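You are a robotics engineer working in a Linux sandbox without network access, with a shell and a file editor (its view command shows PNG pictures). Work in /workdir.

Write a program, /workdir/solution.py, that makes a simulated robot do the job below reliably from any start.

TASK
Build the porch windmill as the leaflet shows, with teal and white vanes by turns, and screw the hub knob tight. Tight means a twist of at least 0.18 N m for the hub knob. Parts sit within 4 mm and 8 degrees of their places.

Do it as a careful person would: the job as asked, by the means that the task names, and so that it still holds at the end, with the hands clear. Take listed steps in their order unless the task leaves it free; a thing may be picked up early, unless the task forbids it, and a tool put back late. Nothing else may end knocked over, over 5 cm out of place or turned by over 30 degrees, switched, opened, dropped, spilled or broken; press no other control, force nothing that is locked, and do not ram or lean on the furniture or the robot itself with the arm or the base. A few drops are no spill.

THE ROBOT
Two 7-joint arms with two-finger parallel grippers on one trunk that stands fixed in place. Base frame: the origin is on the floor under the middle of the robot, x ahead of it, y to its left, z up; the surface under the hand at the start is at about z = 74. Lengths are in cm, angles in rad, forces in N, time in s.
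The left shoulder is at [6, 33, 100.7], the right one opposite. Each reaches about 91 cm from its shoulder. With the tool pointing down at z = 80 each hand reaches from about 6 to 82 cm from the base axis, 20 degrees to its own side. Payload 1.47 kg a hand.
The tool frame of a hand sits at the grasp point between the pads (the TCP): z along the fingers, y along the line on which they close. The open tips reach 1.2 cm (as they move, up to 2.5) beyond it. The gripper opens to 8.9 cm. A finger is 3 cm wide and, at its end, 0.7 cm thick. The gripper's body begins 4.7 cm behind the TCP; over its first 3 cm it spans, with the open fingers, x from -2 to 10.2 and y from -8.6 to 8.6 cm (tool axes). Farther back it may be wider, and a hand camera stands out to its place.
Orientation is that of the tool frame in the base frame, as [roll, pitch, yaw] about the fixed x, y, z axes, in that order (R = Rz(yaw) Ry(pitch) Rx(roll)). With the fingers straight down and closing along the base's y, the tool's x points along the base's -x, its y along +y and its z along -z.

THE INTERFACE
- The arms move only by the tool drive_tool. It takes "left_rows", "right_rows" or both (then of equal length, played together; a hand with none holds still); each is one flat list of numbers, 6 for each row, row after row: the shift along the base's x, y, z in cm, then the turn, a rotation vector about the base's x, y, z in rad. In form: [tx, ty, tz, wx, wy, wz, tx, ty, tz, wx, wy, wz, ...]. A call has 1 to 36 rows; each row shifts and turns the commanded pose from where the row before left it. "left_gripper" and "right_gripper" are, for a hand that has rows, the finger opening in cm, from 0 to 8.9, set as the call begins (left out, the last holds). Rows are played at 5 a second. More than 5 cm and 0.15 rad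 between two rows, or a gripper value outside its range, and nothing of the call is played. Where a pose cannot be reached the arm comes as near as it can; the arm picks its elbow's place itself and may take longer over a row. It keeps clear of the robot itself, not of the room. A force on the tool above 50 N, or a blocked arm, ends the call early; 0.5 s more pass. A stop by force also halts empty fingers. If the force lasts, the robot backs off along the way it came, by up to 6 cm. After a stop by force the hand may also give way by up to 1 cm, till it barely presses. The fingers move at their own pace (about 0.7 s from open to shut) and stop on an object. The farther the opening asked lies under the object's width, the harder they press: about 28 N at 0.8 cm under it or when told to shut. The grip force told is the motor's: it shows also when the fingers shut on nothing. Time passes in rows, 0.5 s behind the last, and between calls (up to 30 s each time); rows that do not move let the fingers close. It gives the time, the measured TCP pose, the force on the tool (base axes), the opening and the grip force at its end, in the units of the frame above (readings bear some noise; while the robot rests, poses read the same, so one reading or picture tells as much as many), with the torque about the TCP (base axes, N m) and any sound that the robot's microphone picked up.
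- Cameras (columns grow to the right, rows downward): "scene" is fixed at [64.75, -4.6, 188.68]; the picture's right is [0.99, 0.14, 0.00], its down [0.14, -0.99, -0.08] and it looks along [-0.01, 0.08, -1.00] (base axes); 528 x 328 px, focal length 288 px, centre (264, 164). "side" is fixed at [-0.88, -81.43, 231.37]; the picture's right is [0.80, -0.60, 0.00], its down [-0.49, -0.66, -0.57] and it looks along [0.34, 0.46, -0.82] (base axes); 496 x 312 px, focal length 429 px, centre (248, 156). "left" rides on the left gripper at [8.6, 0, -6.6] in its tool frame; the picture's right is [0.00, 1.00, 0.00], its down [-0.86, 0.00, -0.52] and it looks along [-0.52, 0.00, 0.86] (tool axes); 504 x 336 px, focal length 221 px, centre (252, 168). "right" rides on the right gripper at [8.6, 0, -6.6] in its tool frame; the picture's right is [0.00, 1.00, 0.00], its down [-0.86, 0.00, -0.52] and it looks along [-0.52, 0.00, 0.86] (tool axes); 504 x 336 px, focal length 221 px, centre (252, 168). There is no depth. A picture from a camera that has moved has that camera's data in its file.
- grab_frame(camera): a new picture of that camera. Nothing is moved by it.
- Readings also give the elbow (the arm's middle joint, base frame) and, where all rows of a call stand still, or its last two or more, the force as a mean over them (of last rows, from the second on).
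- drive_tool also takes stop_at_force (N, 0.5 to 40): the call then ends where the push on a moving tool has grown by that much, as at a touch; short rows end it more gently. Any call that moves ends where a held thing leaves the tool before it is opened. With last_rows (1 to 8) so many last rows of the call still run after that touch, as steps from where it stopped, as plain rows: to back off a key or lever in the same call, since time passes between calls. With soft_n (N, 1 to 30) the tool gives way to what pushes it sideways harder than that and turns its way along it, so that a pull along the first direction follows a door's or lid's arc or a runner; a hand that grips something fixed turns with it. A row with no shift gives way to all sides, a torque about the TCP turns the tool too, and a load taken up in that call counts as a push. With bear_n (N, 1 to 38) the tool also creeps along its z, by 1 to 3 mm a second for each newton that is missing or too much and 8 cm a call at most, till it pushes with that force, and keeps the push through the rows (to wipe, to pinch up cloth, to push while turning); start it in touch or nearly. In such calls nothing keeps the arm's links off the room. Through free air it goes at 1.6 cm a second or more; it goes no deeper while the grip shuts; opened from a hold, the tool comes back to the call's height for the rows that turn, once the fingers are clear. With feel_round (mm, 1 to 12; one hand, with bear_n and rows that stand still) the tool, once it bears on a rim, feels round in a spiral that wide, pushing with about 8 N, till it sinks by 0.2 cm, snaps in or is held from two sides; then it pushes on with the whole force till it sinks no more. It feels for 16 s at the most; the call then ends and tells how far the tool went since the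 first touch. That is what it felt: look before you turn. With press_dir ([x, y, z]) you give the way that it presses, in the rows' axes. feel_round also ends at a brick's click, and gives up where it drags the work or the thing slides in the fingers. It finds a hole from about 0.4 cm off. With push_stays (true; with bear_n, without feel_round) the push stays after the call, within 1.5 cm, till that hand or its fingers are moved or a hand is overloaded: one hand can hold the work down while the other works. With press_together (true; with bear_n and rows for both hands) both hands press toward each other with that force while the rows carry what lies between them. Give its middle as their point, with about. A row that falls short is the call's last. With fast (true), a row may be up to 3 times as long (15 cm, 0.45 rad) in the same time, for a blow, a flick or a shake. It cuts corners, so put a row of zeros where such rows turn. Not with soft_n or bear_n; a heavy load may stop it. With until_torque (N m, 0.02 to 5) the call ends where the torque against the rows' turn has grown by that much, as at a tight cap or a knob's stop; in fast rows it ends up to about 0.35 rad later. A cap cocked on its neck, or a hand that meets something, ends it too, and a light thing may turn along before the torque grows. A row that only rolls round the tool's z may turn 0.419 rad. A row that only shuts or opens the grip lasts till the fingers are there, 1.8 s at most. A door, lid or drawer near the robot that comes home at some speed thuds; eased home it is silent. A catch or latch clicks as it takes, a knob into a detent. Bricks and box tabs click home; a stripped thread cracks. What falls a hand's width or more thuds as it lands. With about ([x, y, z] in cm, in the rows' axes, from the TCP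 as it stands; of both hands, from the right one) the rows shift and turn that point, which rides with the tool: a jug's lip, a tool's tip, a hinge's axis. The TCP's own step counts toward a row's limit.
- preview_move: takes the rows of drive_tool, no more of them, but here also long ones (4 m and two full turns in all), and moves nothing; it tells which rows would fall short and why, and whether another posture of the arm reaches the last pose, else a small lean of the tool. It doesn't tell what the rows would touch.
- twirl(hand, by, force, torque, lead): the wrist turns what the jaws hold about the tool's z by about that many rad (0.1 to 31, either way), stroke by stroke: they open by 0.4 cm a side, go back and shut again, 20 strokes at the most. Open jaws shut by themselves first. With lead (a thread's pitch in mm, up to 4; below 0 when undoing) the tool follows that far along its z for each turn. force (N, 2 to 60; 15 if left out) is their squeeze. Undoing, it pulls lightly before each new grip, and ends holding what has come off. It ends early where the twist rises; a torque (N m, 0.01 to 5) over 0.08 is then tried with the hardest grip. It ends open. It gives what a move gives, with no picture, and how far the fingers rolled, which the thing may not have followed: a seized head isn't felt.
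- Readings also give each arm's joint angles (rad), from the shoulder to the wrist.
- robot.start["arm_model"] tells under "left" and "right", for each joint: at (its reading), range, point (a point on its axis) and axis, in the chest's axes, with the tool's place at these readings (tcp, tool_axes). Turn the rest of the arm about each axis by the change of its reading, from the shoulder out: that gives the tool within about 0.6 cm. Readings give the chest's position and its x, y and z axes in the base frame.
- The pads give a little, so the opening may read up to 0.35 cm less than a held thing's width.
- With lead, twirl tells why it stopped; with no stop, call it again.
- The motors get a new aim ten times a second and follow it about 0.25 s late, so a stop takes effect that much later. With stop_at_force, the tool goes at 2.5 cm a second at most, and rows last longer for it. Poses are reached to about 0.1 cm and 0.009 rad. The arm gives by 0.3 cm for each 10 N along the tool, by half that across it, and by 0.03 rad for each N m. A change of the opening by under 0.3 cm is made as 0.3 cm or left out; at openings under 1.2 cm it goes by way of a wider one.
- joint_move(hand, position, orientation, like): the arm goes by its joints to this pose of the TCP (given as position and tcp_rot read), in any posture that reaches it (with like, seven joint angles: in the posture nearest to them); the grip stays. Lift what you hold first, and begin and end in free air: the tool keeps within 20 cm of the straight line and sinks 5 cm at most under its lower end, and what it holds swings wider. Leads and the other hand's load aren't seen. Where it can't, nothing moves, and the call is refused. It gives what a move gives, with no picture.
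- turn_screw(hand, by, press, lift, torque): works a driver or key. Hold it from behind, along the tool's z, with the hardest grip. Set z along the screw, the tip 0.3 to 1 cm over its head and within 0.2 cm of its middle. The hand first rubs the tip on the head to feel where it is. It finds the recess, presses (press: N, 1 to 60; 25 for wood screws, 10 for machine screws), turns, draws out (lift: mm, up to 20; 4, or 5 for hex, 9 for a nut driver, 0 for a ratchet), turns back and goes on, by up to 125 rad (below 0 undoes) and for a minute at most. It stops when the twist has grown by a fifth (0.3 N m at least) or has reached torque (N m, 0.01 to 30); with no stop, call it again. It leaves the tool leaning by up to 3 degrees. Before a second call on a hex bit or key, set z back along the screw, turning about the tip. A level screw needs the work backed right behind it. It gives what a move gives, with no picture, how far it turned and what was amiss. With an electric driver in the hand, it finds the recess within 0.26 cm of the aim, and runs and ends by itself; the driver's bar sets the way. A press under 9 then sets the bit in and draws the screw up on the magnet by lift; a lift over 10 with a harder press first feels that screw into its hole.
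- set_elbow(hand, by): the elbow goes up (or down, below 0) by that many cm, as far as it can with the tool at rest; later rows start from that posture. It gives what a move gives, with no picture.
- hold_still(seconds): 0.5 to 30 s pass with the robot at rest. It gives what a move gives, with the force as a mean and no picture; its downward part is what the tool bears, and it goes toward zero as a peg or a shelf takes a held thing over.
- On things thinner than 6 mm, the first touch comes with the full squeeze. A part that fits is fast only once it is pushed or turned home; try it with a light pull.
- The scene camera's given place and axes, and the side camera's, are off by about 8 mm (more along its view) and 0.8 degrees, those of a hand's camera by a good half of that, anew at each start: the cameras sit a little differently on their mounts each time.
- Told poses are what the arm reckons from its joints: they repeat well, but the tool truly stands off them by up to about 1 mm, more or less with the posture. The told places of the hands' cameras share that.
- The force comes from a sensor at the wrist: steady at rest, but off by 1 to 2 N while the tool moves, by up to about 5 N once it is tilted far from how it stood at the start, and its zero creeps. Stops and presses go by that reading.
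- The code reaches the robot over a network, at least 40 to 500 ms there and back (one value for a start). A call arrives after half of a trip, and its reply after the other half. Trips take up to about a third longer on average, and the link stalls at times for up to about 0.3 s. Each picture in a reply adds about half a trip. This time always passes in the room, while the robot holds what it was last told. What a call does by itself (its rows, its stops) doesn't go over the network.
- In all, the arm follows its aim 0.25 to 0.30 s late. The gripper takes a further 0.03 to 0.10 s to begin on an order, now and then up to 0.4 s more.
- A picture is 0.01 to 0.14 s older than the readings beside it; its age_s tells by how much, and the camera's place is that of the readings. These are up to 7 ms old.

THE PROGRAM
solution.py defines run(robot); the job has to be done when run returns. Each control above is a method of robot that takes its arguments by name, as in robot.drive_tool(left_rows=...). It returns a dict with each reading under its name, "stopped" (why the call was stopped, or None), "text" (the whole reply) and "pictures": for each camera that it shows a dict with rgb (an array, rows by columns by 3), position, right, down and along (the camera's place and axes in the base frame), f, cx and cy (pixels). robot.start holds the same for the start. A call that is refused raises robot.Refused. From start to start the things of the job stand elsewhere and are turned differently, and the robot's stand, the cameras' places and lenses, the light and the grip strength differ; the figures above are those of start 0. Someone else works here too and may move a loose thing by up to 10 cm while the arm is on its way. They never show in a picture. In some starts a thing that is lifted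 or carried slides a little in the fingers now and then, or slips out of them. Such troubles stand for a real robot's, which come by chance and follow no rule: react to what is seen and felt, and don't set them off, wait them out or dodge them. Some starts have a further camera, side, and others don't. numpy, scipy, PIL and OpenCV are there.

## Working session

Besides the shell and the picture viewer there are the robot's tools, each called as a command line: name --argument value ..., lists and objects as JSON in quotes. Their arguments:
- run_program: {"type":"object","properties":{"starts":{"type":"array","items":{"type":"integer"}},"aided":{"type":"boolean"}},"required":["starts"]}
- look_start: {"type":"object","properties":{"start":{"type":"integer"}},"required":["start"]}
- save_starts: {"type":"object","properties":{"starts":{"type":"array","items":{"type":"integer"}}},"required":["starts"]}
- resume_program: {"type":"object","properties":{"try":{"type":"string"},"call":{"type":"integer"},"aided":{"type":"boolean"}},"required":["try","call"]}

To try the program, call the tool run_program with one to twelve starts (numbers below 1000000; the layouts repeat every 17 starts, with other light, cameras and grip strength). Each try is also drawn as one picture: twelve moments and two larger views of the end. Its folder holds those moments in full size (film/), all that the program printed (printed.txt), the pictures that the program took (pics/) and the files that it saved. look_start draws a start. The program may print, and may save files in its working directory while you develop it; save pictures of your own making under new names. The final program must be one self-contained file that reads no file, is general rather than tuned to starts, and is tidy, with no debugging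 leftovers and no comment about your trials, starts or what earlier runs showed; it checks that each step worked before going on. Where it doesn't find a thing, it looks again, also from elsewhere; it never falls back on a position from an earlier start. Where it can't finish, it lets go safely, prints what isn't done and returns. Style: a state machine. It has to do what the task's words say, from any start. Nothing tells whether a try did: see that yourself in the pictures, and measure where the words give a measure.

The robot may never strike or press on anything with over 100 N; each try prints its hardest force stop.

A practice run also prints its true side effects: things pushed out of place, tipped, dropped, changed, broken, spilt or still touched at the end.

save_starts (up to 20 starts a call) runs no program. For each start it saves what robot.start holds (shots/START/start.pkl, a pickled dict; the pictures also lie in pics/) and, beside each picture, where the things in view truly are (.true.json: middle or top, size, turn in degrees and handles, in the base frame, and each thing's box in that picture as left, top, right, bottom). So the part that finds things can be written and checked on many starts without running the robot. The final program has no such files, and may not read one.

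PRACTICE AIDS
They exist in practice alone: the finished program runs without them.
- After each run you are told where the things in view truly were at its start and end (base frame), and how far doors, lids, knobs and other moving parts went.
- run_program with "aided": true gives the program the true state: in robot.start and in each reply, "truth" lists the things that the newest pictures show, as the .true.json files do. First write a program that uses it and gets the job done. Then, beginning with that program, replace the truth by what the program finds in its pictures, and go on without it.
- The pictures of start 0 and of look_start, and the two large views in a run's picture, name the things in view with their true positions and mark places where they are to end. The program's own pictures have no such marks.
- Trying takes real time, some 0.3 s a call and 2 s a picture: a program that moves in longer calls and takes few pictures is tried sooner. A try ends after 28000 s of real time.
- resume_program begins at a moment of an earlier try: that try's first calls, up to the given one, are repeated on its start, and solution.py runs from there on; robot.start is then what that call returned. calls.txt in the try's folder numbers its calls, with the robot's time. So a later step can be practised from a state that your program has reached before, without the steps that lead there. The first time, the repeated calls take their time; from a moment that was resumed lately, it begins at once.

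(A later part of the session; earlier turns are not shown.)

```bash
cd /workdir && cat dev/g_table.py dev/h_plan.py
```

```text
class Table:
    """What lies where: the board, the clutter beside it, the windmill so far and the loose parts."""

    def __init__(self, views, back):
        self.back, self.level = back, back[2, 3]
        self.fitted, self.loose = [], []
        green, seen = from_above(views, "green", self.level)
        board = cv2.morphologyEx((green > 0.5).astype(np.uint8), cv2.MORPH_OPEN, np.ones((9, 9)))
        self.ground = np.full(green.shape, self.level - BOARD_THICKNESS, np.float32)
        corners = cv2.boxPoints(cv2.minAreaRect(cv2.findNonZero(board)))
        paint(self.ground, [corners], self.level)
        self.middle = MAP_CORNER + CELL * corners.mean(0)
        self.update(views)

        known = grown((self.heights() > self.level - 0.5).astype(np.uint8), 1.0)
        wood = from_above(views, "wood", self.level - BOARD_THICKNESS)[0] > 0.5
        strange = cv2.morphologyEx((seen & ~wood & (known == 0)).astype(np.uint8), cv2.MORPH_OPEN, np.ones((7, 7)))
        strange = cv2.morphologyEx(strange, cv2.MORPH_CLOSE, np.ones((41, 41))) > known
        self.bare = seen & ~strange | (known > 0)
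        to_bare = distances(~self.bare)
        self.clutter = self.ground + np.where(distances(~strange) < to_bare, np.minimum(2.5 * to_bare, 27), 0)

    @property
    def built(self):
        """The back and the parts on it, where they stand now."""
        return [Part(BACK, self.back)] + [Part(part.kind, self.back @ part.pose) for part in self.fitted]

    @property
    def screens(self):
        return [part.screen for part in self.built]

    @property
    def floors(self):
        """What a loose part may lie on."""
        return self.ground, self.heights([])

    def heights(self, parts=None):
        heights = self.ground.copy()
        for part in self.built + (self.loose if parts is None else parts):
            part.emboss(heights)
        return heights

    def update(self, views):
        """Replace what is known of the loose parts wherever the pictures show the table plainly."""
        def plain(kind, middle, least):
            ring = middle + raised(arc(min(kind.size, 5.0), count=12), 0)
            return any(np.mean(view.sample(view.weights, ring) > least) > 0.8 for view in views)

        found, floors = [], self.floors
        for kind in KINDS:
            for likeness, spot, yaw in kind.sightings(views, self.level):
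                if plain(kind, spot, 0.002):
                    part = identify(kind, spot, yaw, views, floors)
                    found += [part] if likeness * part.match > 0.36 else []
        self.loose = [part for part in self.loose if not plain(part.kind, part.middle, 0.05)]
        for part in sorted(found, key=lambda part: -part.match):
            if not any(part.coincides(other) for other in self.loose + self.built):
                self.loose.append(part)

    def measure(self, view, screens=()):
        """Measure again where the windmill stands, looking further if it was moved; tells whether it is seen."""
        for expected in self.whereabouts(view):
            back, match = fit_assembly(expected, self.fitted, view, list(screens))
            note("back", tw(self.back, back), match)  # dev
            if match > 0.55:
                self.back = back
                return True
        return False

    def shows_in_place(self, view):
        """For each part on the back, how well the picture shows it there."""
        built = self.built
        return [part.kind.match(part.kind.fit(Guess(part.pose, STUD_PLAY), [view], others, 3), [view], others)
                for part in built[1:] for others in [[other.screen for other in built if other is not part]]]

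    def whereabouts(self, view):
        """Where the back was last, and then wherever the picture hints at it or at a teal vane on it."""
        def standing(spot, yaw, period):
            return flat_pose([*spot[:2], self.level], yaw_of(self.back) + wrap(yaw - yaw_of(self.back), period))

        yield standing(self.back[:3, 3], yaw_of(self.back), EIGHTH)
        for _, spot, yaw in TEAL.sightings([view], self.level + WHEEL_TOP, 0.3) if self.fitted else ():
            yield standing(spot - (KEYHOLE_RADIUS + TEAL.middle[0]) * heading(yaw), yaw, 2 * EIGHTH)
        for _, spot, yaw in BACK.sightings([view], self.level, 0.1, 2):
            yield standing(spot, yaw, EIGHTH)

    def in_the_way(self, part):
        """Whether a part lies within the round that the windmill takes up."""
        return np.linalg.norm(carry(inverse(self.back) @ part.pose, part.kind.shape.corners)[:, :2], axis=1).min() < SWEEP

    def way_to_room(self, hands, margin):
        """The shift that brings the windmill within a hand's reach and a margin clear of all else, if it is not."""
        taken = self.clutter - self.ground
        for part in self.loose:
            part.emboss(taken)
        room, hub = distances(taken < 1.5), self.back[:3, 3]

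        def remoteness(spot):
            return min(np.linalg.norm((hand.kinematics.shoulder - spot)[:2]) for hand in hands)

        if map_at(room, hub) < SWEEP + margin or remoteness(hub) > 70.0:
            least = min(map_at(room, hub) - 0.3, SWEEP if self.fitted else BACK.size)
            steps = np.arange(-12, 12.1, 0.5)
            ways = [np.array([x, y, 0]) for x in steps for y in steps]
            for way in sorted(ways, key=lambda way: np.linalg.norm((hub + way)[:2] - self.middle)):
                rooms = map_at(room, hub + np.linspace(0, 1, 12)[:, None] * way)
                if rooms[-1] > SWEEP + max(margin, 0.0) + 0.6 and rooms.min() > least and remoteness(hub + way) < 69.0:
                    return way
        return 0 * X

    def way_out(self, part):
        """The shortest level shift that brings a part out from under whatever overhangs it."""
        tops = grown(np.where(self.heights() > self.level + 0.1, self.heights(), 0), 0.3)
        points = carry(part.pose, part.kind.shape.edges[::4, 0])
        shifts = [0 * X] + [length * heading(k * EIGHTH / 2) for length in np.arange(0.5, 6, 0.5) for k in range(16)]
        covered = [np.sum(map_at(tops, points + shift) > points[:, 2] + 0.3) for shift in shifts]
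        return shifts[np.argmin(covered)]

    def seats(self, kind):
        """The poses on the back in which a part of this kind would be in its place."""
        if kind in VANES:
            keyholes = [flat_pose(KEYHOLE_RADIUS * heading(k * EIGHTH) + WHEEL_TOP * Z, k * EIGHTH)
                        for k in range(VANES.index(kind), 8, 2)]
            return [seat for seat in keyholes if not any(np.allclose(seat, part.pose) for part in self.fitted)]
        return [flat_pose(SEAT_HEIGHTS[kind] * Z, yaw) for yaw in np.arange(0, 6.28, kind.period or EIGHTH / 2)]

    def nearest_seat(self, part):
        """The free seat that a part is nearest to, and the twist by which it is off that seat."""
        misses = [(seat, twist_between(self.back @ seat, part.pose)) for seat in self.seats(part.kind)]
        return min(misses, key=lambda option: np.linalg.norm(option[1][[0, 1, 5]]))


def distances(mask):
    """For each cell of a mask, how far off the nearest cell outside it lies."""
    return CELL * cv2.distanceTransform(mask.astype(np.uint8), cv2.DIST_L2, 5)


class Relief:
    """The tops of everything near a place, against which poses of the gripper are tried."""

    def __init__(self, table, heights, centre):
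        steps = np.r_[np.arange(-33, -12, 1.5), np.arange(-12, 12, CELL), np.arange(12, 34, 1.5)]
        grid = np.stack(np.meshgrid(centre[0] + steps, centre[1] + steps), -1).reshape(-1, 2)
        stud = table.back[:3, 3] + raised(arc(0.6, count=8), STUD_TOP)
        on_stud = np.linalg.norm((centre - table.back[:3, 3])[:2]) < 0.8
        self.hard = np.r_[np.c_[grid, map_at(heights, grid)], stud[:0] if on_stud else stud]
        clutter = np.c_[grid, map_at(table.clutter, grid)]
        self.soft = clutter[clutter[:, 2] > table.level][::3]

    @staticmethod
    def headroom(points, tool, opening, width):
        """How much farther along its z the gripper could go, while it shuts from the opening to the width."""
        x, y, z = carry(inverse(tool), points).T
        tip, side, y = finger_length(width), opening / 2, np.abs(y)
        front = [(-1.7, 1.7, side + 0.8, tip), (-0.9, 0.9, side + 1.5, tip - 1.0), (-2.0, 2.0, side + 2.4, tip - 4.5),
                 (-2.2, 2.2, side + 4.3, -4.6), (-2.2, 10.4, 4.5, -4.6), (-5.0, 5.0, 6.5, -7.7)]
        return min(z[(x > near) & (x < far) & (y < half)].min(initial=99.0) - end for near, far, half, end in front)

    def room(self, tool, opening, width):
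        """The headroom over hard things, and how deep the gripper might get into the clutter."""
        return self.headroom(self.hard, tool, opening, width), max(0.0, -self.headroom(self.soft, tool, opening, width))


# ---------------------------------------------------------------- planning

Grasp = collections.namedtuple("Grasp", "cost tool width")
Pick = collections.namedtuple("Pick", "cost hand tool width opening")
APPROACH = 6.0
WOUND_BACK = -2.2


def pinch(grip_frame, width, lean, tips):
    """The tool closing along a frame's y, with the middle of its finger tips at a place in that frame."""
    axes = tool_axes(0.0, lean)
    return grip_frame @ frame(axes, np.array(tips) - finger_length(width) * axes[:, 2])


def vane_grasps(pose):
    """By the shank and high on it, so that the root can enter the hub; less rolled than a rolled vane if need be."""
    roll = wrap(math.atan2(pose[2, 1], pose[2, 2]), math.pi)
    upright = pose if pose[2, 2] > 0 else pose @ frame(turn(math.pi * X), 1.66 * Z)
    for back in (0.0, 0.33, 0.66, 1.0) if abs(roll) > 0.1 else (0.0,):
        width = 1.27 * math.cos(back * roll) + 1.2 * abs(math.sin(back * roll))
        for lean in np.radians([0, 5, -5, 10, -10, 20, -20, 30, -30]):
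            x, corner = 2.55 + 1.3 * min(math.tan(lean), 0.0), FINGER_HALF * abs(math.sin(lean))
            high = 0.8 + max(math.sin(lean), 0.0) if abs(lean) < 0.2 else 0.8
            for rank, z in enumerate([0.45, 0.7] if back else [high, 0.7 + corner, 1.02 + corner]):
                for side, spin in enumerate((math.pi, 0.0)):
                    grip_frame = upright @ frame(turn(-back * roll * X) @ turn(spin * Z), [x, 0, 0.83])
                    tool = pinch(grip_frame, width, lean * math.cos(spin), (0, 0, max(z, 0.2 + corner) - 0.83))
                    yield Grasp(6 * abs(lean) + 1.5 * side + 8 * abs(back * roll) + rank, tool, width)


def rim_grasps(pose, spins, width, low, middle=(0, 0, 0), leans=(0, 7, 14, 21, 28), cost=0.0):
    """Across a flat part, with the lowest corners of the fingers at a height; leaning, close to those corners."""
    for spin in spins:
        for lean in np.radians(sorted({sign * lean for lean in leans for sign in (1, -1)})):
            overlap = np.clip(0.35 / max(abs(math.tan(lean)), 1e-3), 0.75, FINGER_HALF)
            tips = np.sign(lean) * (FINGER_HALF * math.cos(lean) - overlap), 0, low + FINGER_HALF * abs(math.sin(lean))
            grip_frame = pose @ flat_pose((0, 0, 0), spin[0]) @ flat_pose(middle, spin[1])
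            yield Grasp(cost + 6 * abs(lean), pinch(grip_frame, width, lean, tips), width)


def awkwardness(tool, axis):
    """A cost for how far a part's axis is off the tool's; the tool can lean farther with its camera uppermost."""
    angle = math.acos(np.clip(-tool[:3, 2] @ axis, -1, 1))
    return 4 * angle + (3.0 if angle > 0.6 and tool[:3, 0] @ axis < 0 else 0.0)


def knob_grasps(pose):
    """By the head, closing level and square to its axis, and as nearly along that axis as may be."""
    axis = pose[:3, 2] if tilt_of(pose) > 0.2 else Z
    if abs(axis[2]) > 0.95:
        yaws = np.arange(24) * math.pi / 12
    else:
        yaws = math.atan2(axis[1], axis[0]) + np.array([0, math.pi])
    for yaw in yaws:
        for lean in np.radians([0, 10, -10, 20, -20, 30, -30, 38, -38]):
            for beyond in (0.7, 0.45, 0.22, -0.1):
                tips = beyond * tool_axes(0.0, lean)[:, 2]
                tool = pinch(flat_pose(carry(pose, KNOB.middle), yaw), 2.64, lean, tips)
                yield Grasp(awkwardness(tool, axis) + (0.7 - beyond) * (4 if axis[2] > 0 else 1), tool, 2.64)


def grasps(part):
    if part.kind in VANES:
        return vane_grasps(part.pose)
    if part.kind is KNOB:
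        return knob_grasps(part.pose)
    if part.kind is STAR:
        spins = [(k * STAR.period, flip) for k in range(5) for flip in (math.pi / 2, -math.pi / 2)]
        across = [(spin, flip + math.pi / 2) for spin, flip in spins]
        return [*rim_grasps(part.pose, spins, 5.12, 0.2, (0.37, 0, 0), (0, 6)),
                *rim_grasps(part.pose, across, 5.57, 0.2, (0.9, 0, 0), cost=1.5)]
    spins = [(k * math.pi / 12, 0.0) for k in range(24)]
    if part.kind is DISC:
        return rim_grasps(part.pose, spins, 5.8, 0.2)
    return rim_grasps(part.pose, spins, 3.6, 1.42) if tilt_of(part.pose) < 1 else []


def finger_tips(hold, width):
    """Points along the ends of the fingers, in the frame of the part that they hold."""
    tips = [[x, side * (width / 2 + 0.35), finger_length(width)] for x in np.linspace(-1.6, 1.6, 9) for side in (1, -1)]
    return carry(inverse(hold), tips)


def entry_depth(hold):
    """How deep a vane held this way enters its keyhole before the fingers meet the hub."""
    tips = finger_tips(hold, 1.27)
    return min(1.1, tips[tips[:, 0] < HUB_RADIUS - KEYHOLE_RADIUS + 0.15, 2].min(initial=9.0) - 0.12)


def can_fit(kind, hold, width):
    """Whether a part that is held this way can be put in its place."""
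    grasp, tips = inverse(hold), finger_tips(hold, width)
    lean = math.acos(np.clip(-grasp[2, 2], -1, 1))
    if kind in VANES:
        return lean < 0.3 and abs(grasp[2, 1]) < 0.1 and entry_depth(hold) > 0.4 and 1.2 < tips[:, 0].mean() < 3.2
    if kind is KNOB:
        return lean < 0.09 and np.linalg.norm(hold[:2, 3]) < 0.25 and tips[:, 2].min() > 0.25
    return lean < 0.6 and tips[:, 2].min() > (0.03 if kind is STAR else -0.7)


def hovering(kind, seat):
    """A pose straight above the seat and clear of the stud."""
    return shifted(seat, (STUD_TOP + (1.0 if kind in VANES else 0.8) - seat[2, 3]) * Z)


def nudge(count):
    """Ever wider small shifts, with slight tilts that bring the arm's joints onto other steps."""
    return frame(turn(0.003 * min(count, 1) * heading(1.7 * count)), 0.04 * math.sqrt(count) * heading(2.4 * count))


def choose_seat(table, hand, kind, hold, width):
    """The seat that the hand reaches best with a part held this way, or None."""
    if not can_fit(kind, hold, width):
        return None
    options = []
    for seat in table.seats(kind):
        hover, tool = (table.back @ pose @ inverse(hold) for pose in (hovering(kind, seat), seat))
        if min(hand.kinematics.spare_reach(hover), hand.kinematics.spare_reach(tool)) > 0.5:
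            options.append((hand.kinematics.rough_roll(hover), seat, hover, tool))
    wanted = WOUND_BACK if kind is KNOB else hand.roll / 2
    for roll, seat, hover, tool in sorted(options, key=lambda option: abs(option[0] - wanted)):
        if hand.reaches(hover, tool):
            return seat
    return None


def backed_off(tool, by=APPROACH):
    return shifted(tool, -by * tool[:3, 2])


def strain(hand, tool):
    """A small cost for a pose that is far from the hand's shoulder or near the end of its wrist's roll."""
    roll = abs(hand.kinematics.rough_roll(tool))
    return 0.005 * np.linalg.norm(hand.kinematics.shoulder - tool[:3, 3]) + 0.03 * roll + max(0.0, roll - 2.4)


def choose_pick(table, hands, part, avoid=(), near=None):
    """The best way to pick a part up, near a pose if one is given; a detour by way of a free spot costs more."""
    relief = Relief(table, table.heights([other for other in table.loose if other is not part]), part.middle)
    options = []
    for grasp in grasps(part):
        if grasp.tool[2, 2] > -0.5 or near is not None and not alike(grasp.tool, near, 2.5):
            continue
        poses = backed_off(grasp.tool), grasp.tool, shifted(grasp.tool, 3 * Z)
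        able = [(hand, strain(hand, grasp.tool)) for hand in hands
                if all(hand.kinematics.spare_reach(pose) > 0.5 for pose in poses)]
        for narrow, slack in enumerate((1.6, 0.7)) if able else ():
            headroom, brush = relief.room(grasp.tool, grasp.width + slack, grasp.width)
            if headroom > -0.25:
                cost = grasp.cost + narrow + 0.7 * brush + 40 * max(0.0, 0.05 - headroom)
                cost += 4 * sum(alike(grasp.tool, failed, 0.8) for failed in avoid)
                options += [(Pick(cost + extra + 8 * detour, hand, grasp.tool, grasp.width, grasp.width + slack), detour, poses)
                            for hand, extra in able for detour in (False, True)]
    for pick, detour, poses in sorted(options, key=lambda option: option[0].cost):
        hold = inverse(pick.tool) @ part.pose
        if (detour or choose_seat(table, pick.hand, part.kind, hold, pick.width) is not None) and pick.hand.reaches(*poses):
            return pick
    return None


def low_way(table, hand, goal, load):
    """Poses that take the gripper and a load straight to a goal, low over what lies between; or None."""
    tops = np.maximum(table.heights(), table.clutter).clip(table.level + 2.5, None)
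    paint(tops, [cells_of(arc(BACK.size, centre=table.back[:2, 3]))], table.level + STUD_TOP)
    tops = grown(tops, 2.0)
    points = np.r_[load, raised(box(-2.2, 10.4, -6, 6), -4.6), raised(box(-1.7, 1.7, -4, 4), 2.0)]
    start, shift = hand.aim, (goal - hand.aim)[:3, 3]
    short = wrap(math.atan2(goal[1, 1], goal[0, 1]) - math.atan2(start[1, 1], start[0, 1]))
    for spin in (short, short - math.copysign(2 * math.pi, short)):
        tilt = turn_vector((turn(spin * Z) @ start[:3, :3]).T @ goal[:3, :3])
        steps = np.arange(2 + int(max(np.linalg.norm(shift) / 2.5, (abs(spin) + np.linalg.norm(tilt)) / 0.13)))
        poses = [frame(turn(part * spin * Z) @ start[:3, :3] @ turn(part * tilt), (start[:3, 3] + part * shift) * [1, 1, 0])
                 for part in steps / steps[-1]]
        needed = [1.5 + np.max(map_at(tops, passing) - passing[:, 2]) for passing in (carry(pose, points) for pose in poses)]
        heights = np.max(needed - 2.0 * (np.abs(steps[:, None] - steps) - 2).clip(0), 1)
        way = [shifted(pose, height * Z) for pose, height in zip(poses, heights)]
        if heights.max() < hand.rig.height + 3 and hand.kinematics.passes(way, hand.reading("joint angles")):
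            return way
        note("no way", heights.max(), spin, start[:3, 3], goal[:3, 3], hand.roll)  # dev
    return None


def choose_drag(table, hands, way):
    """How to hold the windmill, by its stud or else by the star, all along a way."""
    spins = [(k * EIGHTH, 0.0) for k in range(8)]
    top = table.built[-1]
    holds = grasps(top) if top.kind is STAR else rim_grasps(table.back, spins, 0.8, STUD_TOP - 1.4)
    picks = [Pick(grasp.cost + strain(hand, grasp.tool), hand, grasp.tool, grasp.width, grasp.width + 2.5)
             for grasp in holds for hand in hands]
    for pick in sorted(picks, key=lambda pick: pick.cost):
        if pick.hand.reaches(backed_off(pick.tool), pick.tool, shifted(pick.tool, way), backed_off(shifted(pick.tool, way))):
            return pick
    raise Setback("no hand reaches the windmill")


def righting(kind, hold, width):
    """How to hold the tool so that the part stands as nearly upright as it can, with little way to fall."""
    up = tool_axes(0.0) @ hold[:3, 2]
    axis = unit(np.cross(up, Z)) if up[2] > -0.95 else Y
    for most in (1.0, 0.9, 0.8, 0.65, 0.5, 0.3, 0.0):
        tool = frame(turn(axis * min(math.acos(np.clip(up[2], -1, 1)), most)) @ tool_axes(0.0))
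        floor = Part(kind, tool @ hold).lowest
        steps = np.arange(-14, 14, CELL)
        plane = raised(np.stack(np.meshgrid(steps, steps), -1).reshape(-1, 2), floor)
        fall = max(0.0, 0.05 - Relief.headroom(plane, tool, width + 1.0, width)) * -tool[2, 2]
        if fall < 0.6:
            break
    middle = carry(tool @ hold, kind.middle)
    return shifted(tool, [-middle[0], -middle[1], fall - floor])


def choose_stage(table, hands, hand, kind, hold, width):
    """Where the tool sets its part down: on a free, flat spot from which the part can be taken to a seat."""
    heights, stance = table.heights(), righting(kind, hold, width)
    levels = table.level, table.level - BOARD_THICKNESS
    free = np.max([distances((np.abs(heights - level) < 0.01) & table.bare) for level in levels], 0)
    free[distances(table.ground < table.level - 0.1) > 14] = 0
    for centre in (table.back[:2, 3], table.middle):
        paint(free, [cells_of(arc(SWEEP + 0.5, centre=centre))], 0)
    spots = MAP_CORNER + 6 * CELL * np.argwhere(free[::6, ::6].T > 3.5)
    remoteness = np.max([np.linalg.norm(spots - each.kinematics.shoulder[:2], axis=1) for each in hands], 0)
    outline = carry(stance @ hold, kind.shape.edges[::8, 0])
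    usable = []
    costs = np.maximum(remoteness, 62) + 0.15 * np.linalg.norm(spots - hand.aim[:2, 3], axis=1)
    for spot in spots[np.argsort(costs - 1.5 * np.minimum(map_at(free, spots), kind.size + 3))]:
        relief = None
        for yaw in np.arange(12) * math.pi / 6:
            place = flat_pose([*spot, map_at(table.ground, spot)], yaw)
            tool = place @ stance
            if map_at(free, carry(place, outline)).min() < 1.2 or hand.kinematics.spare_reach(shifted(tool, 5 * Z)) < 0.5:
                continue
            relief = relief or Relief(table, heights, place[:3, 3])
            headroom, brush = relief.room(tool, width + 1.0, width)
            if headroom > -0.1 and brush == 0 and hand.reaches(shifted(tool, 4 * Z), tool):
                usable.append(tool)
                again = choose_pick(table, hands, Part(kind, tool @ hold))
                if again and again.cost < 4 or tilt_of(tool @ hold) > 0.4:
                    return tool
                if len(usable) == 16:
                    return usable[0]
    return usable[0] if usable else None
```

```bash
cd /workdir && cat dev/c_view.py dev/f_find.py
```

```text
# ---------------------------------------------------------------- pictures

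MOUNT = squared_up(frame(np.array([Y, [-0.8559, 0, -0.5171], [-0.5171, 0, 0.8559]]).T, [8.64, 0, -6.62]))
BOARD_GREEN = np.array([85, 111, 92], np.float32)


class Camera:
    """What is learnt about a hand's camera: how it sits on its mount, and its colour cast."""

    def __init__(self):
        self.correction = np.eye(4)
        self.gains = None
        self.offsets = collections.deque(maxlen=8)


class View:
    """One picture of a hand's camera."""

    def __init__(self, picture, camera, opening, position):
        self.camera = camera
        self.opening = opening
        self.rgb = np.asarray(picture["rgb"], np.float32)[..., :3]
        self.size = np.array(self.rgb.shape[1::-1])
        self.focal, self.centre = picture["f"], np.array([picture["cx"], picture["cy"]]) - 0.5
        axes = np.array([picture["right"], picture["down"], picture["along"]]).T
        told = squared_up(frame(axes, picture["position"]))
        # The camera's told place is smoother than the tool's reading, but stands a little off it.
        camera.offsets.append(position - (told @ inverse(MOUNT))[:3, 3])
        self.told = shifted(told, np.mean(camera.offsets, 0))
        self.tool = self.told @ inverse(MOUNT)
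        self.shares = {}

    @property
    def pose(self):
        return self.told @ self.camera.correction

    def project(self, points):
        local = carry(inverse(self.pose), points)
        return local[..., :2] / np.maximum(local[..., 2:], 0.5) * self.focal + self.centre

    def shows(self, points, border=2.0, screens=(), margin=0.15):
        """Which points lie in the picture and behind neither the fingers nor the screens."""
        pixels = self.project(points)
        seen = np.all((pixels > border) & (pixels < self.size - 1 - border), 1)
        for shape, pose in [(finger_shape(round(self.opening, 1)), self.tool), *screens]:
            seen[seen] = ~shape.hides(pose, self.pose[:3, 3], points[seen], margin)
        return seen

    def colours(self):
        """A mask for each colour, after the cast has been taken out by the board's green."""
        smooth = cv2.GaussianBlur(self.rgb, (0, 0), 0.7) + 1
        red, green, blue = smooth.transpose(2, 0, 1)
        board = (green > 1.12 * red) & (green < 1.8 * red) & (green > 1.02 * blue) & (green > 40)
        if board.mean() > (0.02 if self.camera.gains is None else 0.3):
            self.camera.gains = BOARD_GREEN / np.median(smooth[board], 0)
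        smooth = smooth * (1.0 if self.camera.gains is None else self.camera.gains)
        red, green, blue = np.log(smooth).transpose(2, 0, 1)
        warm, cool, light = red - green, blue - green, np.log(smooth.max(2) / BOARD_GREEN[1])
        burnt = self.rgb.min(2) > 235
        grey = (warm > -0.12) & (warm < 0.17) & (cool > -0.26) & (cool < 0.12)
        return {"green": (warm > -0.5) & (warm <= -0.12) & (cool > -0.38) & (cool < -0.05) & ~burnt,
                "wood": (warm > 0.08) & (warm < 0.45) & (cool > -0.62) & (cool < -0.17) & ~(grey & (light > 0.3)),
                "teal": (warm < -0.55) & (cool > -0.15),
                "red": (warm > 0.55) & (cool > -0.45),
                "pale": (grey & (light > -0.1)) | burnt,
                "dark": (np.abs(warm) < 0.16) & (cool > -0.17) & (light < -0.2) | (light < -1.3)}

    def share(self, colour):
        """How much of each pixel has a colour; blurred outlines are unmixed from what lies beside them."""
        if colour not in self.shares:
            mask = self.colours[colour].astype(np.float32)
            core, near = cv2.erode(mask, np.ones((3, 3))), cv2.dilate(mask, np.ones((5, 5)))
            inner, outer = (cv2.GaussianBlur(self.rgb * side[..., None], (0, 0), 2.0)
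                            / (cv2.GaussianBlur(side, (0, 0), 2.0)[..., None] + 1e-6)
                            for side in (core + 0.05 * mask, 1.001 - near))
            mix = np.sum((self.rgb - outer) * (inner - outer), 2) / (np.sum((inner - outer) ** 2, 2) + 60)
            self.shares[colour] = np.maximum(core, near * mix.clip(0, 1))
        return self.shares[colour]

    def weights(self):
        """How much each pixel tells about the table: most in the middle, nothing behind the fingers."""
        columns, rows = np.meshgrid(*(np.linspace(0, size - 1, size // 4) for size in self.size))
        rays = np.dstack([(columns - self.centre[0]) / self.focal, (rows - self.centre[1]) / self.focal, np.ones_like(rows)])
        free = self.shows(carry(self.pose, 20 * rays.reshape(-1, 3)), 0.5, margin=0.4).reshape(rows.shape)
        weights = free / np.sum(rays ** 2, 2) ** 6
        return cv2.resize(weights.astype(np.float32), tuple(self.size), interpolation=cv2.INTER_NEAREST)

    def sample(self, image, points):
        pixels = self.project(points).astype(np.float32).reshape(-1, points.shape[-2], 2)
        taken = cv2.remap(image, pixels[..., 0], pixels[..., 1], cv2.INTER_LINEAR)
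        return taken.reshape(points.shape[:-1])

    def edge_offsets(self, shape, pose, reach, screens=(), colour=None, fingers=False):
        """Look across a shape's edges, reach pixels either way, for the edges in the picture.

        Gives the edge points, how each one's offset changes as it moves, the offsets and their
        strengths. With a colour, the outline of that colour's mask is sought instead.
        """
        rows = shape.edges @ pose[:3, :3].T
        points, normals, outs, besides = rows[:, 0] + pose[:3, 3], rows[:, 1], rows[:, 2], rows[:, 3]
        eye = self.pose[:3, 3]
        sight = unit(eye - points)
        facing = np.sum(normals * sight, 1)
        outline = (facing > 0) & (np.sum(besides * sight, 1) <= 0)
        lit = (facing > 0.15) & (normals[:, 2] > 0.5)
        crease = lit & ~outline & (normals[:, 2] > besides[:, 2] + 0.3) & (np.sum(normals * besides, 1) < 0.75)
        if colour:
            used = outline & (shape.stuff != BEECH)
        elif fingers:
            used = outline
        else:
            used = crease | outline & (lit | (shape.stuff == DARK))
        index = np.nonzero(used)[0]
        if not fingers:
            index = index[self.shows(points[index], reach + 2, screens)]
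        beyond = points[index] + 0.04 * outs[index]
        if colour:
            beyond = eye + 2 * (beyond + 0.04 * besides[index] - eye)
        index = index[~shape.hides(pose, eye, beyond, -0.02)]
        if len(index) < 3:
            return np.zeros((0, 3)), np.zeros((0, 3)), np.zeros(0), np.zeros(0)
        points, outs = points[index], outs[index]
        pixels = self.project(points)
        along = unit(self.project(points + 0.01 * np.cross(normals[index], outs)) - pixels)
        across = along[:, ::-1] * [1, -1]
        across *= np.sign(np.sum(across * (self.project(points + 0.01 * outs) - pixels), 1))[:, None]

        steps = np.arange(-reach - 1, reach + 1.01, 0.5)
        profile = 0.0
        for side in (-1, 0, 1):
            grid = (pixels[:, None] + steps[:, None] * across[:, None] + side * along[:, None]).astype(np.float32)
            taken = cv2.remap(self.share(colour) if colour else self.rgb, grid[..., 0], grid[..., 1], cv2.INTER_LINEAR)
            profile = profile + taken / 3
        if colour:
            profile = 40 * profile
        else:
            mix = np.where(outline[index, None], OUTLINE_MIX[shape.stuff[index]], CREASE_MIX[shape.stuff[index]])
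            profile = np.einsum("nsc,nc->ns", profile, mix)
        fall = profile[:, :-2] - profile[:, 2:]
        fall[:, 1:-1] = (fall[:, :-2] + 2 * fall[:, 1:-1] + fall[:, 2:]) / 4
        before, here, after, steps = fall[:, :-2], fall[:, 1:-1], fall[:, 2:], steps[2:-2]
        merit = np.sqrt(np.where((here >= before) & (here > after), np.maximum(here, 0), 0))
        merit *= np.exp(-0.5 * (steps / (0.8 * reach)) ** 2)
        best = np.arange(len(index)), merit.argmax(1)
        bend = np.minimum(before[best] - 2 * here[best] + after[best], -1e-6)
        offsets = steps[best[1]] + 0.5 * np.clip(0.5 * (before[best] - after[best]) / bend, -0.5, 0.5)
        strengths = np.where(merit[best] > 0, np.clip((here[best] - 2) / 8, 0, 1), 0)

        local = carry(inverse(self.pose), points)
        slopes = np.c_[across, -np.sum(across * local[:, :2], 1) / local[:, 2]] * self.focal / local[:, 2:]
        return points, slopes @ self.pose[:3, :3].T, offsets, strengths


def twist_rows(pose, points, slopes):
    """How the offsets change as the points shift and turn with a pose, in that pose's own axes."""
    slopes = slopes @ pose[:3, :3]
    return np.c_[slopes, np.cross(carry(inverse(pose), points), slopes)]


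def twisted(pose, twist):
    return pose @ frame(turn(twist[3:]), twist[:3])


def twist_between(pose, other):
    step = inverse(pose) @ other
    return np.r_[step[:3, 3], turn_vector(step[:3, :3])]


def alike(pose, other, within):
    return np.abs(twist_between(pose, other) * [1, 1, 1, 8, 8, 8]).max() < within


def trust(offsets, strengths, reach):
    return strengths / (1 + (offsets / (0.2 * reach)) ** 2) / (0.2 * reach + 0.2) ** 2


class Guess:
    """Where a thing is expected, and how far off (cm, rad) it may be along and about a pivot's axes."""

    def __init__(self, pose, spread, pivot=None):
        self.pose, self.pivot = pose, pose if pivot is None else pivot
        self.stiffness = np.asarray(spread, float) ** -2


def robust_step(rows, offsets, strengths, reach, stiffness, pull):
    """The change that best removes the offsets, ignoring strays, against springs that pull toward a guess."""
    step = np.zeros(len(pull))
    for scale in (2.5, 1.5, 1.0):
        weighted = rows.T * trust(offsets - rows @ step, strengths, scale * reach)
        step = np.linalg.solve(weighted @ rows + np.diag(stiffness), weighted @ offsets + stiffness * pull)
    return step


def fit_pose(shape, guess, views, reaches, screens=(), colour=None, start=None):
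    """Move a shape till its edges lie on the pictures' edges, sought within ever fewer pixels."""
    arm = inverse(guess.pivot) @ guess.pose
    pivot = guess.pivot if start is None else start @ inverse(arm)
    for reach in reaches:
        found = [view.edge_offsets(shape, pivot @ arm, reach, screens, colour) for view in views]
        points, slopes, offsets, strengths = (np.concatenate(column) for column in zip(*found))
        rows, pull = twist_rows(pivot, points, slopes), twist_between(pivot, guess.pivot)
        pivot = twisted(pivot, robust_step(rows, offsets, strengths, reach, guess.stiffness, pull))
    return squared_up(pivot @ arm)


def share_on_edges(found, within):
    """The share of edge points that have an edge of the picture within so many pixels."""
    offsets, strengths = (np.concatenate([row[k] for row in found]) for k in (-2, -1))
    return float(np.sum(np.minimum(2 * strengths, 1) * (np.abs(offsets) < within)) / max(len(offsets), 30))


def agreement(shape, pose, views, screens=(), colour=None):
    return share_on_edges([view.edge_offsets(shape, pose, 2, screens, colour) for view in views], 1.1 if colour else 0.8)


def find_fingers(views):
    """Set a camera roughly: shift it till its fingers' outline parts dark from light in all its pictures."""
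    view = views[0]
    view.camera.correction = np.eye(4)
    light = cv2.GaussianBlur(np.log(np.max([each.rgb[..., 1] for each in views], 0).clip(15, 90)), (0, 0), 1.5)
    points, slopes = view.edge_offsets(finger_shape(round(view.opening, 2)), view.tool, 2, fingers=True)[:2]
    across, along = np.arange(-1.5, 1.51, 0.15), np.arange(-2.1, 2.11, 0.3)
    shifts = np.stack(np.meshgrid(across, across, along), -1).reshape(-1, 3)
    moved = points - (shifts @ view.told[:3, :3].T)[:, None]
    contrast = view.sample(light, moved + 0.15 * unit(slopes)) - view.sample(light, moved - 0.15 * unit(slopes))
    view.camera.correction = frame(None, shifts[contrast.mean(1).argmax()])


def calibrate(views, shape, pose):
    """Find how the cameras sit, from their own fingers and a shape that stands level; gives its pose."""
    cameras = list({id(view.camera): view.camera for view in views}.values())
    for reach in (9, 7, 6, 5, 4, 3, 2, 2, 2):
        size = 6 + 6 * len(cameras)
        matrix = np.diag(np.r_[[0.1] * 3, 1e10, 1e10, 1.0, np.tile([4.0] * 3 + [1e4] * 3, len(cameras))])
        vector = np.zeros(size)
        for view in views:
            column = 6 + 6 * cameras.index(view.camera)
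            for fingers in (True, False):
                thing = (finger_shape(round(view.opening, 2)), view.tool) if fingers else (shape, pose)
                near = min(reach, 4) if fingers else reach
                points, slopes, offsets, strengths = view.edge_offsets(*thing, near, fingers=fingers)
                rows = np.zeros((len(points), size))
                rows[:, column:column + 6] = -twist_rows(view.pose, points, slopes)
                if not fingers:
                    rows[:, :6] = twist_rows(pose, points, slopes)
                weighted = rows.T * trust(offsets, strengths, 1.5 * near)
                matrix += weighted @ rows
                vector += weighted @ offsets
        step = np.linalg.solve(matrix, vector).reshape(-1, 6)
        pose = twisted(pose, step[0])
        for camera, twist in zip(cameras, step[1:]):
            camera.correction = twisted(camera.correction, twist)
    return pose


# ---------------------------------------------------------------- finding things

CELL, MAP_CORNER, MAP_SIZE = 0.25, np.array([22.0, -84.0]), (328, 672)
FLAT = 1.5, 1.5, 0.05, 0.01, 0.01, 0.5
BACK_PLAY = 0.8, 0.8, 0.08, 0.001, 0.001, 0.1
VANE_PLAY, STUD_PLAY = (0.04, 0.04, 0.03, 0.02, 0.015, 0.035), (0.04, 0.04, 0.03, 0.004, 0.004, 0.1)


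def cells_of(points):
    return (np.asarray(points)[..., :2] - MAP_CORNER) / CELL


def map_at(image, points):
    cells = np.clip(np.rint(cells_of(points)).astype(int), 0, np.array(MAP_SIZE) - 1)
    return image[cells[..., 1], cells[..., 0]]


def paint(image, loops, value):
    cv2.fillPoly(image, [np.rint(16 * loop).astype(np.int32) for loop in loops], float(value), shift=4)


def grown(mask, by):
    size = 2 * round(by / CELL) + 1
    return cv2.dilate(mask, cv2.getStructuringElement(cv2.MORPH_ELLIPSE, (size, size)))


def from_above(views, colour, level):
    """A map of where the pictures show this colour at this height, and of where they show anything."""
    plane = np.array([[CELL, 0, MAP_CORNER[0]], [0, CELL, MAP_CORNER[1]], [0, 0, level], [0, 0, 1]])
    sums = 0.0
    for view in views:
        lens = np.array([[view.focal, 0, view.centre[0], 0], [0, view.focal, view.centre[1], 0], [0, 0, 1, 0]])
        layers = np.dstack([view.share(colour) * view.weights, view.weights])
        sums = sums + cv2.warpPerspective(layers, lens @ inverse(view.pose) @ plane, MAP_SIZE,
                                          flags=cv2.INTER_LINEAR | cv2.WARP_INVERSE_MAP)
    return sums[..., 0] / (sums[..., 1] + 1e-9), sums[..., 1] > 0


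class Kind:
    """A sort of part: its shape and colour, the turn after which it repeats, and the tilts it can rest in."""

    def __init__(self, name, shape, colour, period, middle, tilts=()):
        self.name, self.shape, self.colour, self.period = name, shape, colour, period
        self.middle = np.array(middle, float)
        self.size = np.linalg.norm(shape.corners - self.middle, axis=1).max()
        self.tilts = [turn(tilt) for tilt in tilts]
        self.loosely = 1.5, 1.5, 0.05 * self.size, 0.2, 0.2, 0.5

    def templates(self):
        """For each yaw, a filter that is high where the part's colour fills its outline and stops there."""
        half = round((self.size + 1.2) / CELL)
        templates = []
        for yaw in np.arange(0, max(self.period, 0.1) - 0.01, math.radians(9)):
            inside = np.zeros((2 * half + 1,) * 2, np.float32)
            for stuff, loops in self.shape.tops:
                if stuff != BEECH:
                    paint(inside, [spun((loop - self.middle)[:, :2], yaw) / CELL + half for loop in loops], 1)
            around = grown(inside, 1.0) - grown(inside, 0.25)
            templates.append((yaw, inside / inside.sum() - around / around.sum()))
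        return templates

    def sightings(self, views, ground_level, least=0.45, most=8):
        """The likeness, place and yaw of what looks most like this part in the pictures."""
        level = ground_level + self.middle[2]
        mask, seen = from_above(views, self.colour, level)
        left, top, width, height = cv2.boundingRect(seen.astype(np.uint8))
        mask = mask[top:top + height, left:left + width]
        scores = np.array([cv2.filter2D(mask, -1, kernel, borderType=cv2.BORDER_CONSTANT) for _, kernel in self.templates])
        best, which = scores.max(0), scores.argmax(0)
        for _ in range(most):
            _, score, _, (column, row) = cv2.minMaxLoc(best)
            if score < least:
                return
            spot = MAP_CORNER + CELL * np.array([left + column, top + row])
            yield score, np.r_[spot, level], self.templates[which[row, column]][0]
            cv2.circle(best, (column, row), round(3.0 / CELL), 0.0, -1)

    def match(self, pose, views, screens=()):
        return np.mean([agreement(self.shape, pose, views, screens, colour) for colour in (None, self.colour)])

    def fit(self, guess, views, screens=(), reach=6):
        """Fit first to the colour's outline, which is hard to mistake, then to the exact edges."""
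        rough = fit_pose(self.shape, guess, views, (reach, 0.7 * reach, 3, 3), screens, self.colour)
        return fit_pose(self.shape, guess, views, (2, 2, 2), screens, start=rough)


class Knob(Kind):
    """The knob's outline hardly tells which way up it lies, but its black bore does."""

    def match(self, pose, views, screens=()):
        bore, rim = (np.median([view.sample(view.rgb[..., 1], carry(pose, raised(arc(radius), 0))) for view in views])
                     for radius in (0.2, 0.62))
        evidence = 0.0 if pose[2, 2] > -0.8 else 0.3 if bore < 0.65 * rim else -0.3
        return super().match(pose, views, screens) + evidence


ROLLS = [angle * X for angle in (-0.4, 0.4, -0.7, 0.7, 2.8)]
SIDES = [angle * heading(k * EIGHTH) for angle in (0.97, 1.55) for k in range(8)]
SLOPES = [0.3 * heading(2 * k * EIGHTH) for k in range(4)]
BACK = Kind("back", back_shape(), "wood", EIGHTH, (0, 0, 1.0))
TEAL = Kind("teal vane", vane_shape(), "teal", 2 * math.pi, (7.9, 0, 1.55), ROLLS)
WHITE = Kind("white vane", TEAL.shape, "pale", 2 * math.pi, TEAL.middle, ROLLS)
HOOP = Kind("hoop", hoop_shape(), "dark", EIGHTH, (0, 0, 1.1), SLOPES + [math.pi * X])
DISC = Kind("disc", disc_shape(), "pale", 0.0, (0, 0, 0.9), SLOPES)
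STAR = Kind("star", star_shape(), "red", 0.4 * math.pi, (0, 0, 0.8), SLOPES)
KNOB = Knob("knob", knob_shape(), "dark", 0.0, (0, 0, 1.3), SIDES)
VANES = TEAL, WHITE
KINDS = *VANES, HOOP, DISC, STAR, KNOB
SEAT_HEIGHTS = {HOOP: HUB_TOP, DISC: 5.0, STAR: 6.0, KNOB: STUD_TOP - 0.1}


class Part:
    def __init__(self, kind, pose, match=0.0):
        self.kind, self.pose, self.match = kind, pose, match

    @property
    def middle(self):
        return carry(self.pose, self.kind.middle)

    @property
    def lowest(self):
        return carry(self.pose, self.kind.shape.corners)[:, 2].min()

    @property
    def screen(self):
        return self.kind.shape, self.pose

    def coincides(self, other):
        return self.kind.colour == other.kind.colour and np.linalg.norm((self.middle - other.middle)[:2]) < 2.5

    def emboss(self, heights):
        """Raise a map of heights to this part's top."""
        for _, loops in self.kind.shape.tops:
            loops = [carry(self.pose, loop) for loop in loops]
            face = np.zeros_like(heights)
            paint(face, [cells_of(loop) for loop in loops], loops[0][:, 2].max())
            np.maximum(heights, face, out=heights)


def resting(kind, spot, rotation, floor, eye):
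    """The pose of a part that is seen toward a spot from the eye and lies on a map of heights."""
    pose = frame(rotation, spot - rotation @ kind.middle)
    corners = carry(pose, kind.shape.corners)
    rise = np.max(map_at(floor, corners) - corners[:, 2])
    return shifted(pose, rise * (eye - spot) / (eye - spot)[2])


def identify(kind, spot, yaw, views, floors):
    """The pose in which a part of this kind, resting at this spot, best explains the pictures."""
    views = sorted(views, key=lambda view: -view.sample(view.weights, spot + 2.5 * raised(arc(1, count=8), 0)).mean())[:2]
    best = None
    level = [turn(math.pi * X), np.eye(3)] if kind is KNOB else [np.eye(3)]
    for tilt, spread in [(tilt, FLAT) for tilt in level] + [(tilt, kind.loosely) for tilt in [np.eye(3), *kind.tilts]]:
        poses = [resting(kind, spot, turn(yaw * Z) @ tilt, floor, views[0].pose[:3, 3]) for floor in floors]
        for pose in poses[:1] + [pose for pose in poses[1:] if pose[2, 3] > poses[0][2, 3] + 0.5]:
            pose = kind.fit(Guess(pose, spread, frame(None, carry(pose, kind.middle))), views)
            match = kind.match(pose, views) - (0.0 if spread is FLAT else 0.04 + 0.02 * tilt_of(pose))
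            if best is None or match > best.match:
                best = Part(kind, pose, match)
            if best.match > 0.88:
                return best
    return best


def refine(part, views, floors):
    """A part's pose and its match, measured anew with a further picture."""
    kind, views = part.kind, views[-3:]
    pose = kind.fit(Guess(part.pose, kind.loosely, frame(None, part.middle)), views, reach=8)
    fresh = identify(kind, carry(pose, kind.middle), yaw_of(pose), views, floors)
    match = kind.match(pose, views) - 0.04 - 0.02 * tilt_of(pose)
    return (pose, match) if match > fresh.match else (fresh.pose, fresh.match)


def stands_still(pose, view):
    """Whether a picture shows the bare back at this pose, as nearly as the arms know their places."""
    seen = fit_pose(BACK.shape, Guess(pose, (0.1, 0.1, 0.1, 0.001, 0.001, 0.005)), [view], (3, 2, 2))
    return alike(pose, seen, 0.3) and agreement(BACK.shape, seen, [view]) > 0.6


def fit_assembly(expected, fitted, view, screens):
    """Fit the back and the parts on it together, each part within its play; gives the back's pose and the match."""
    def edges(reach, coloured):
        parts = [Part(BACK, back)] + [Part(part.kind, back @ pose) for part, pose in zip(fitted, poses)]
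        return [(part.pose, *view.edge_offsets(part.kind.shape, part.pose, reach,
                                               [other.screen for other in parts if other is not part] + screens,
                                               part.kind.colour if coloured else None)) for part in parts]

    back, poses = expected, [part.pose for part in fitted]
    stiffness = np.concatenate([BACK_PLAY] + [VANE_PLAY if part.kind in VANES else STUD_PLAY for part in fitted]) ** -2
    for reach, coloured in ((12, True), (8, True), (5, True), (3, True), (3, False), (2, False), (2, False)):
        found, blocks = edges(reach, coloured), []
        for index, (pose, points, slopes, _, _) in enumerate(found):
            blocks.append(np.zeros((len(points), len(stiffness))))
            blocks[-1][:, :6] = twist_rows(back, points, slopes)
            blocks[-1][:, 6 * index:6 * index + 6] = twist_rows(pose, points, slopes)
        offsets, strengths = (np.concatenate([row[k] for row in found]) for k in (3, 4))
        pull = [twist_between(back, expected)] + [twist_between(pose, part.pose) for part, pose in zip(fitted, poses)]
        twists = robust_step(np.concatenate(blocks), offsets, strengths, reach, stiffness, np.concatenate(pull)).reshape(-1, 6)
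        back, poses = twisted(back, twists[0]), [twisted(pose, twist) for pose, twist in zip(poses, twists[1:])]
    return flat_pose(back[:3, 3], yaw_of(back)), share_on_edges(edges(2, False), 0.8)


def locate_near(kind, seat, view, screens):
    """The pose and match of a part that was let go over its seat: home, or hanging above it."""
    best = None
    for lift, spread in [(0.0, (0.1, 0.1, 0.06, 0.015, 0.015, 0.06))] + [(lift, kind.loosely) for lift in (0.0, 0.9, 2.0, 3.4)]:
        pose = kind.fit(Guess(shifted(seat, lift * Z), spread), [view], screens, 8)
        match = kind.match(pose, [view], screens) - (0.05 if spread is kind.loosely else 0.0)
        if best is None or match > best[1]:
            best = pose, match
        if best[1] > 0.8:
            break
    return best


def in_place(kind, miss, lenience=1.0):
    """Whether a part that is off its seat by this twist counts as seated."""
    turned = abs(wrap(miss[5], kind.period)) if kind.period else 0.0
    errors = np.array([np.linalg.norm(miss[:2]), miss[2], np.linalg.norm(miss[3:5]), turned])
    return bool(np.all(errors < lenience * np.array([0.3, 0.25, 0.08, 0.09])))
```

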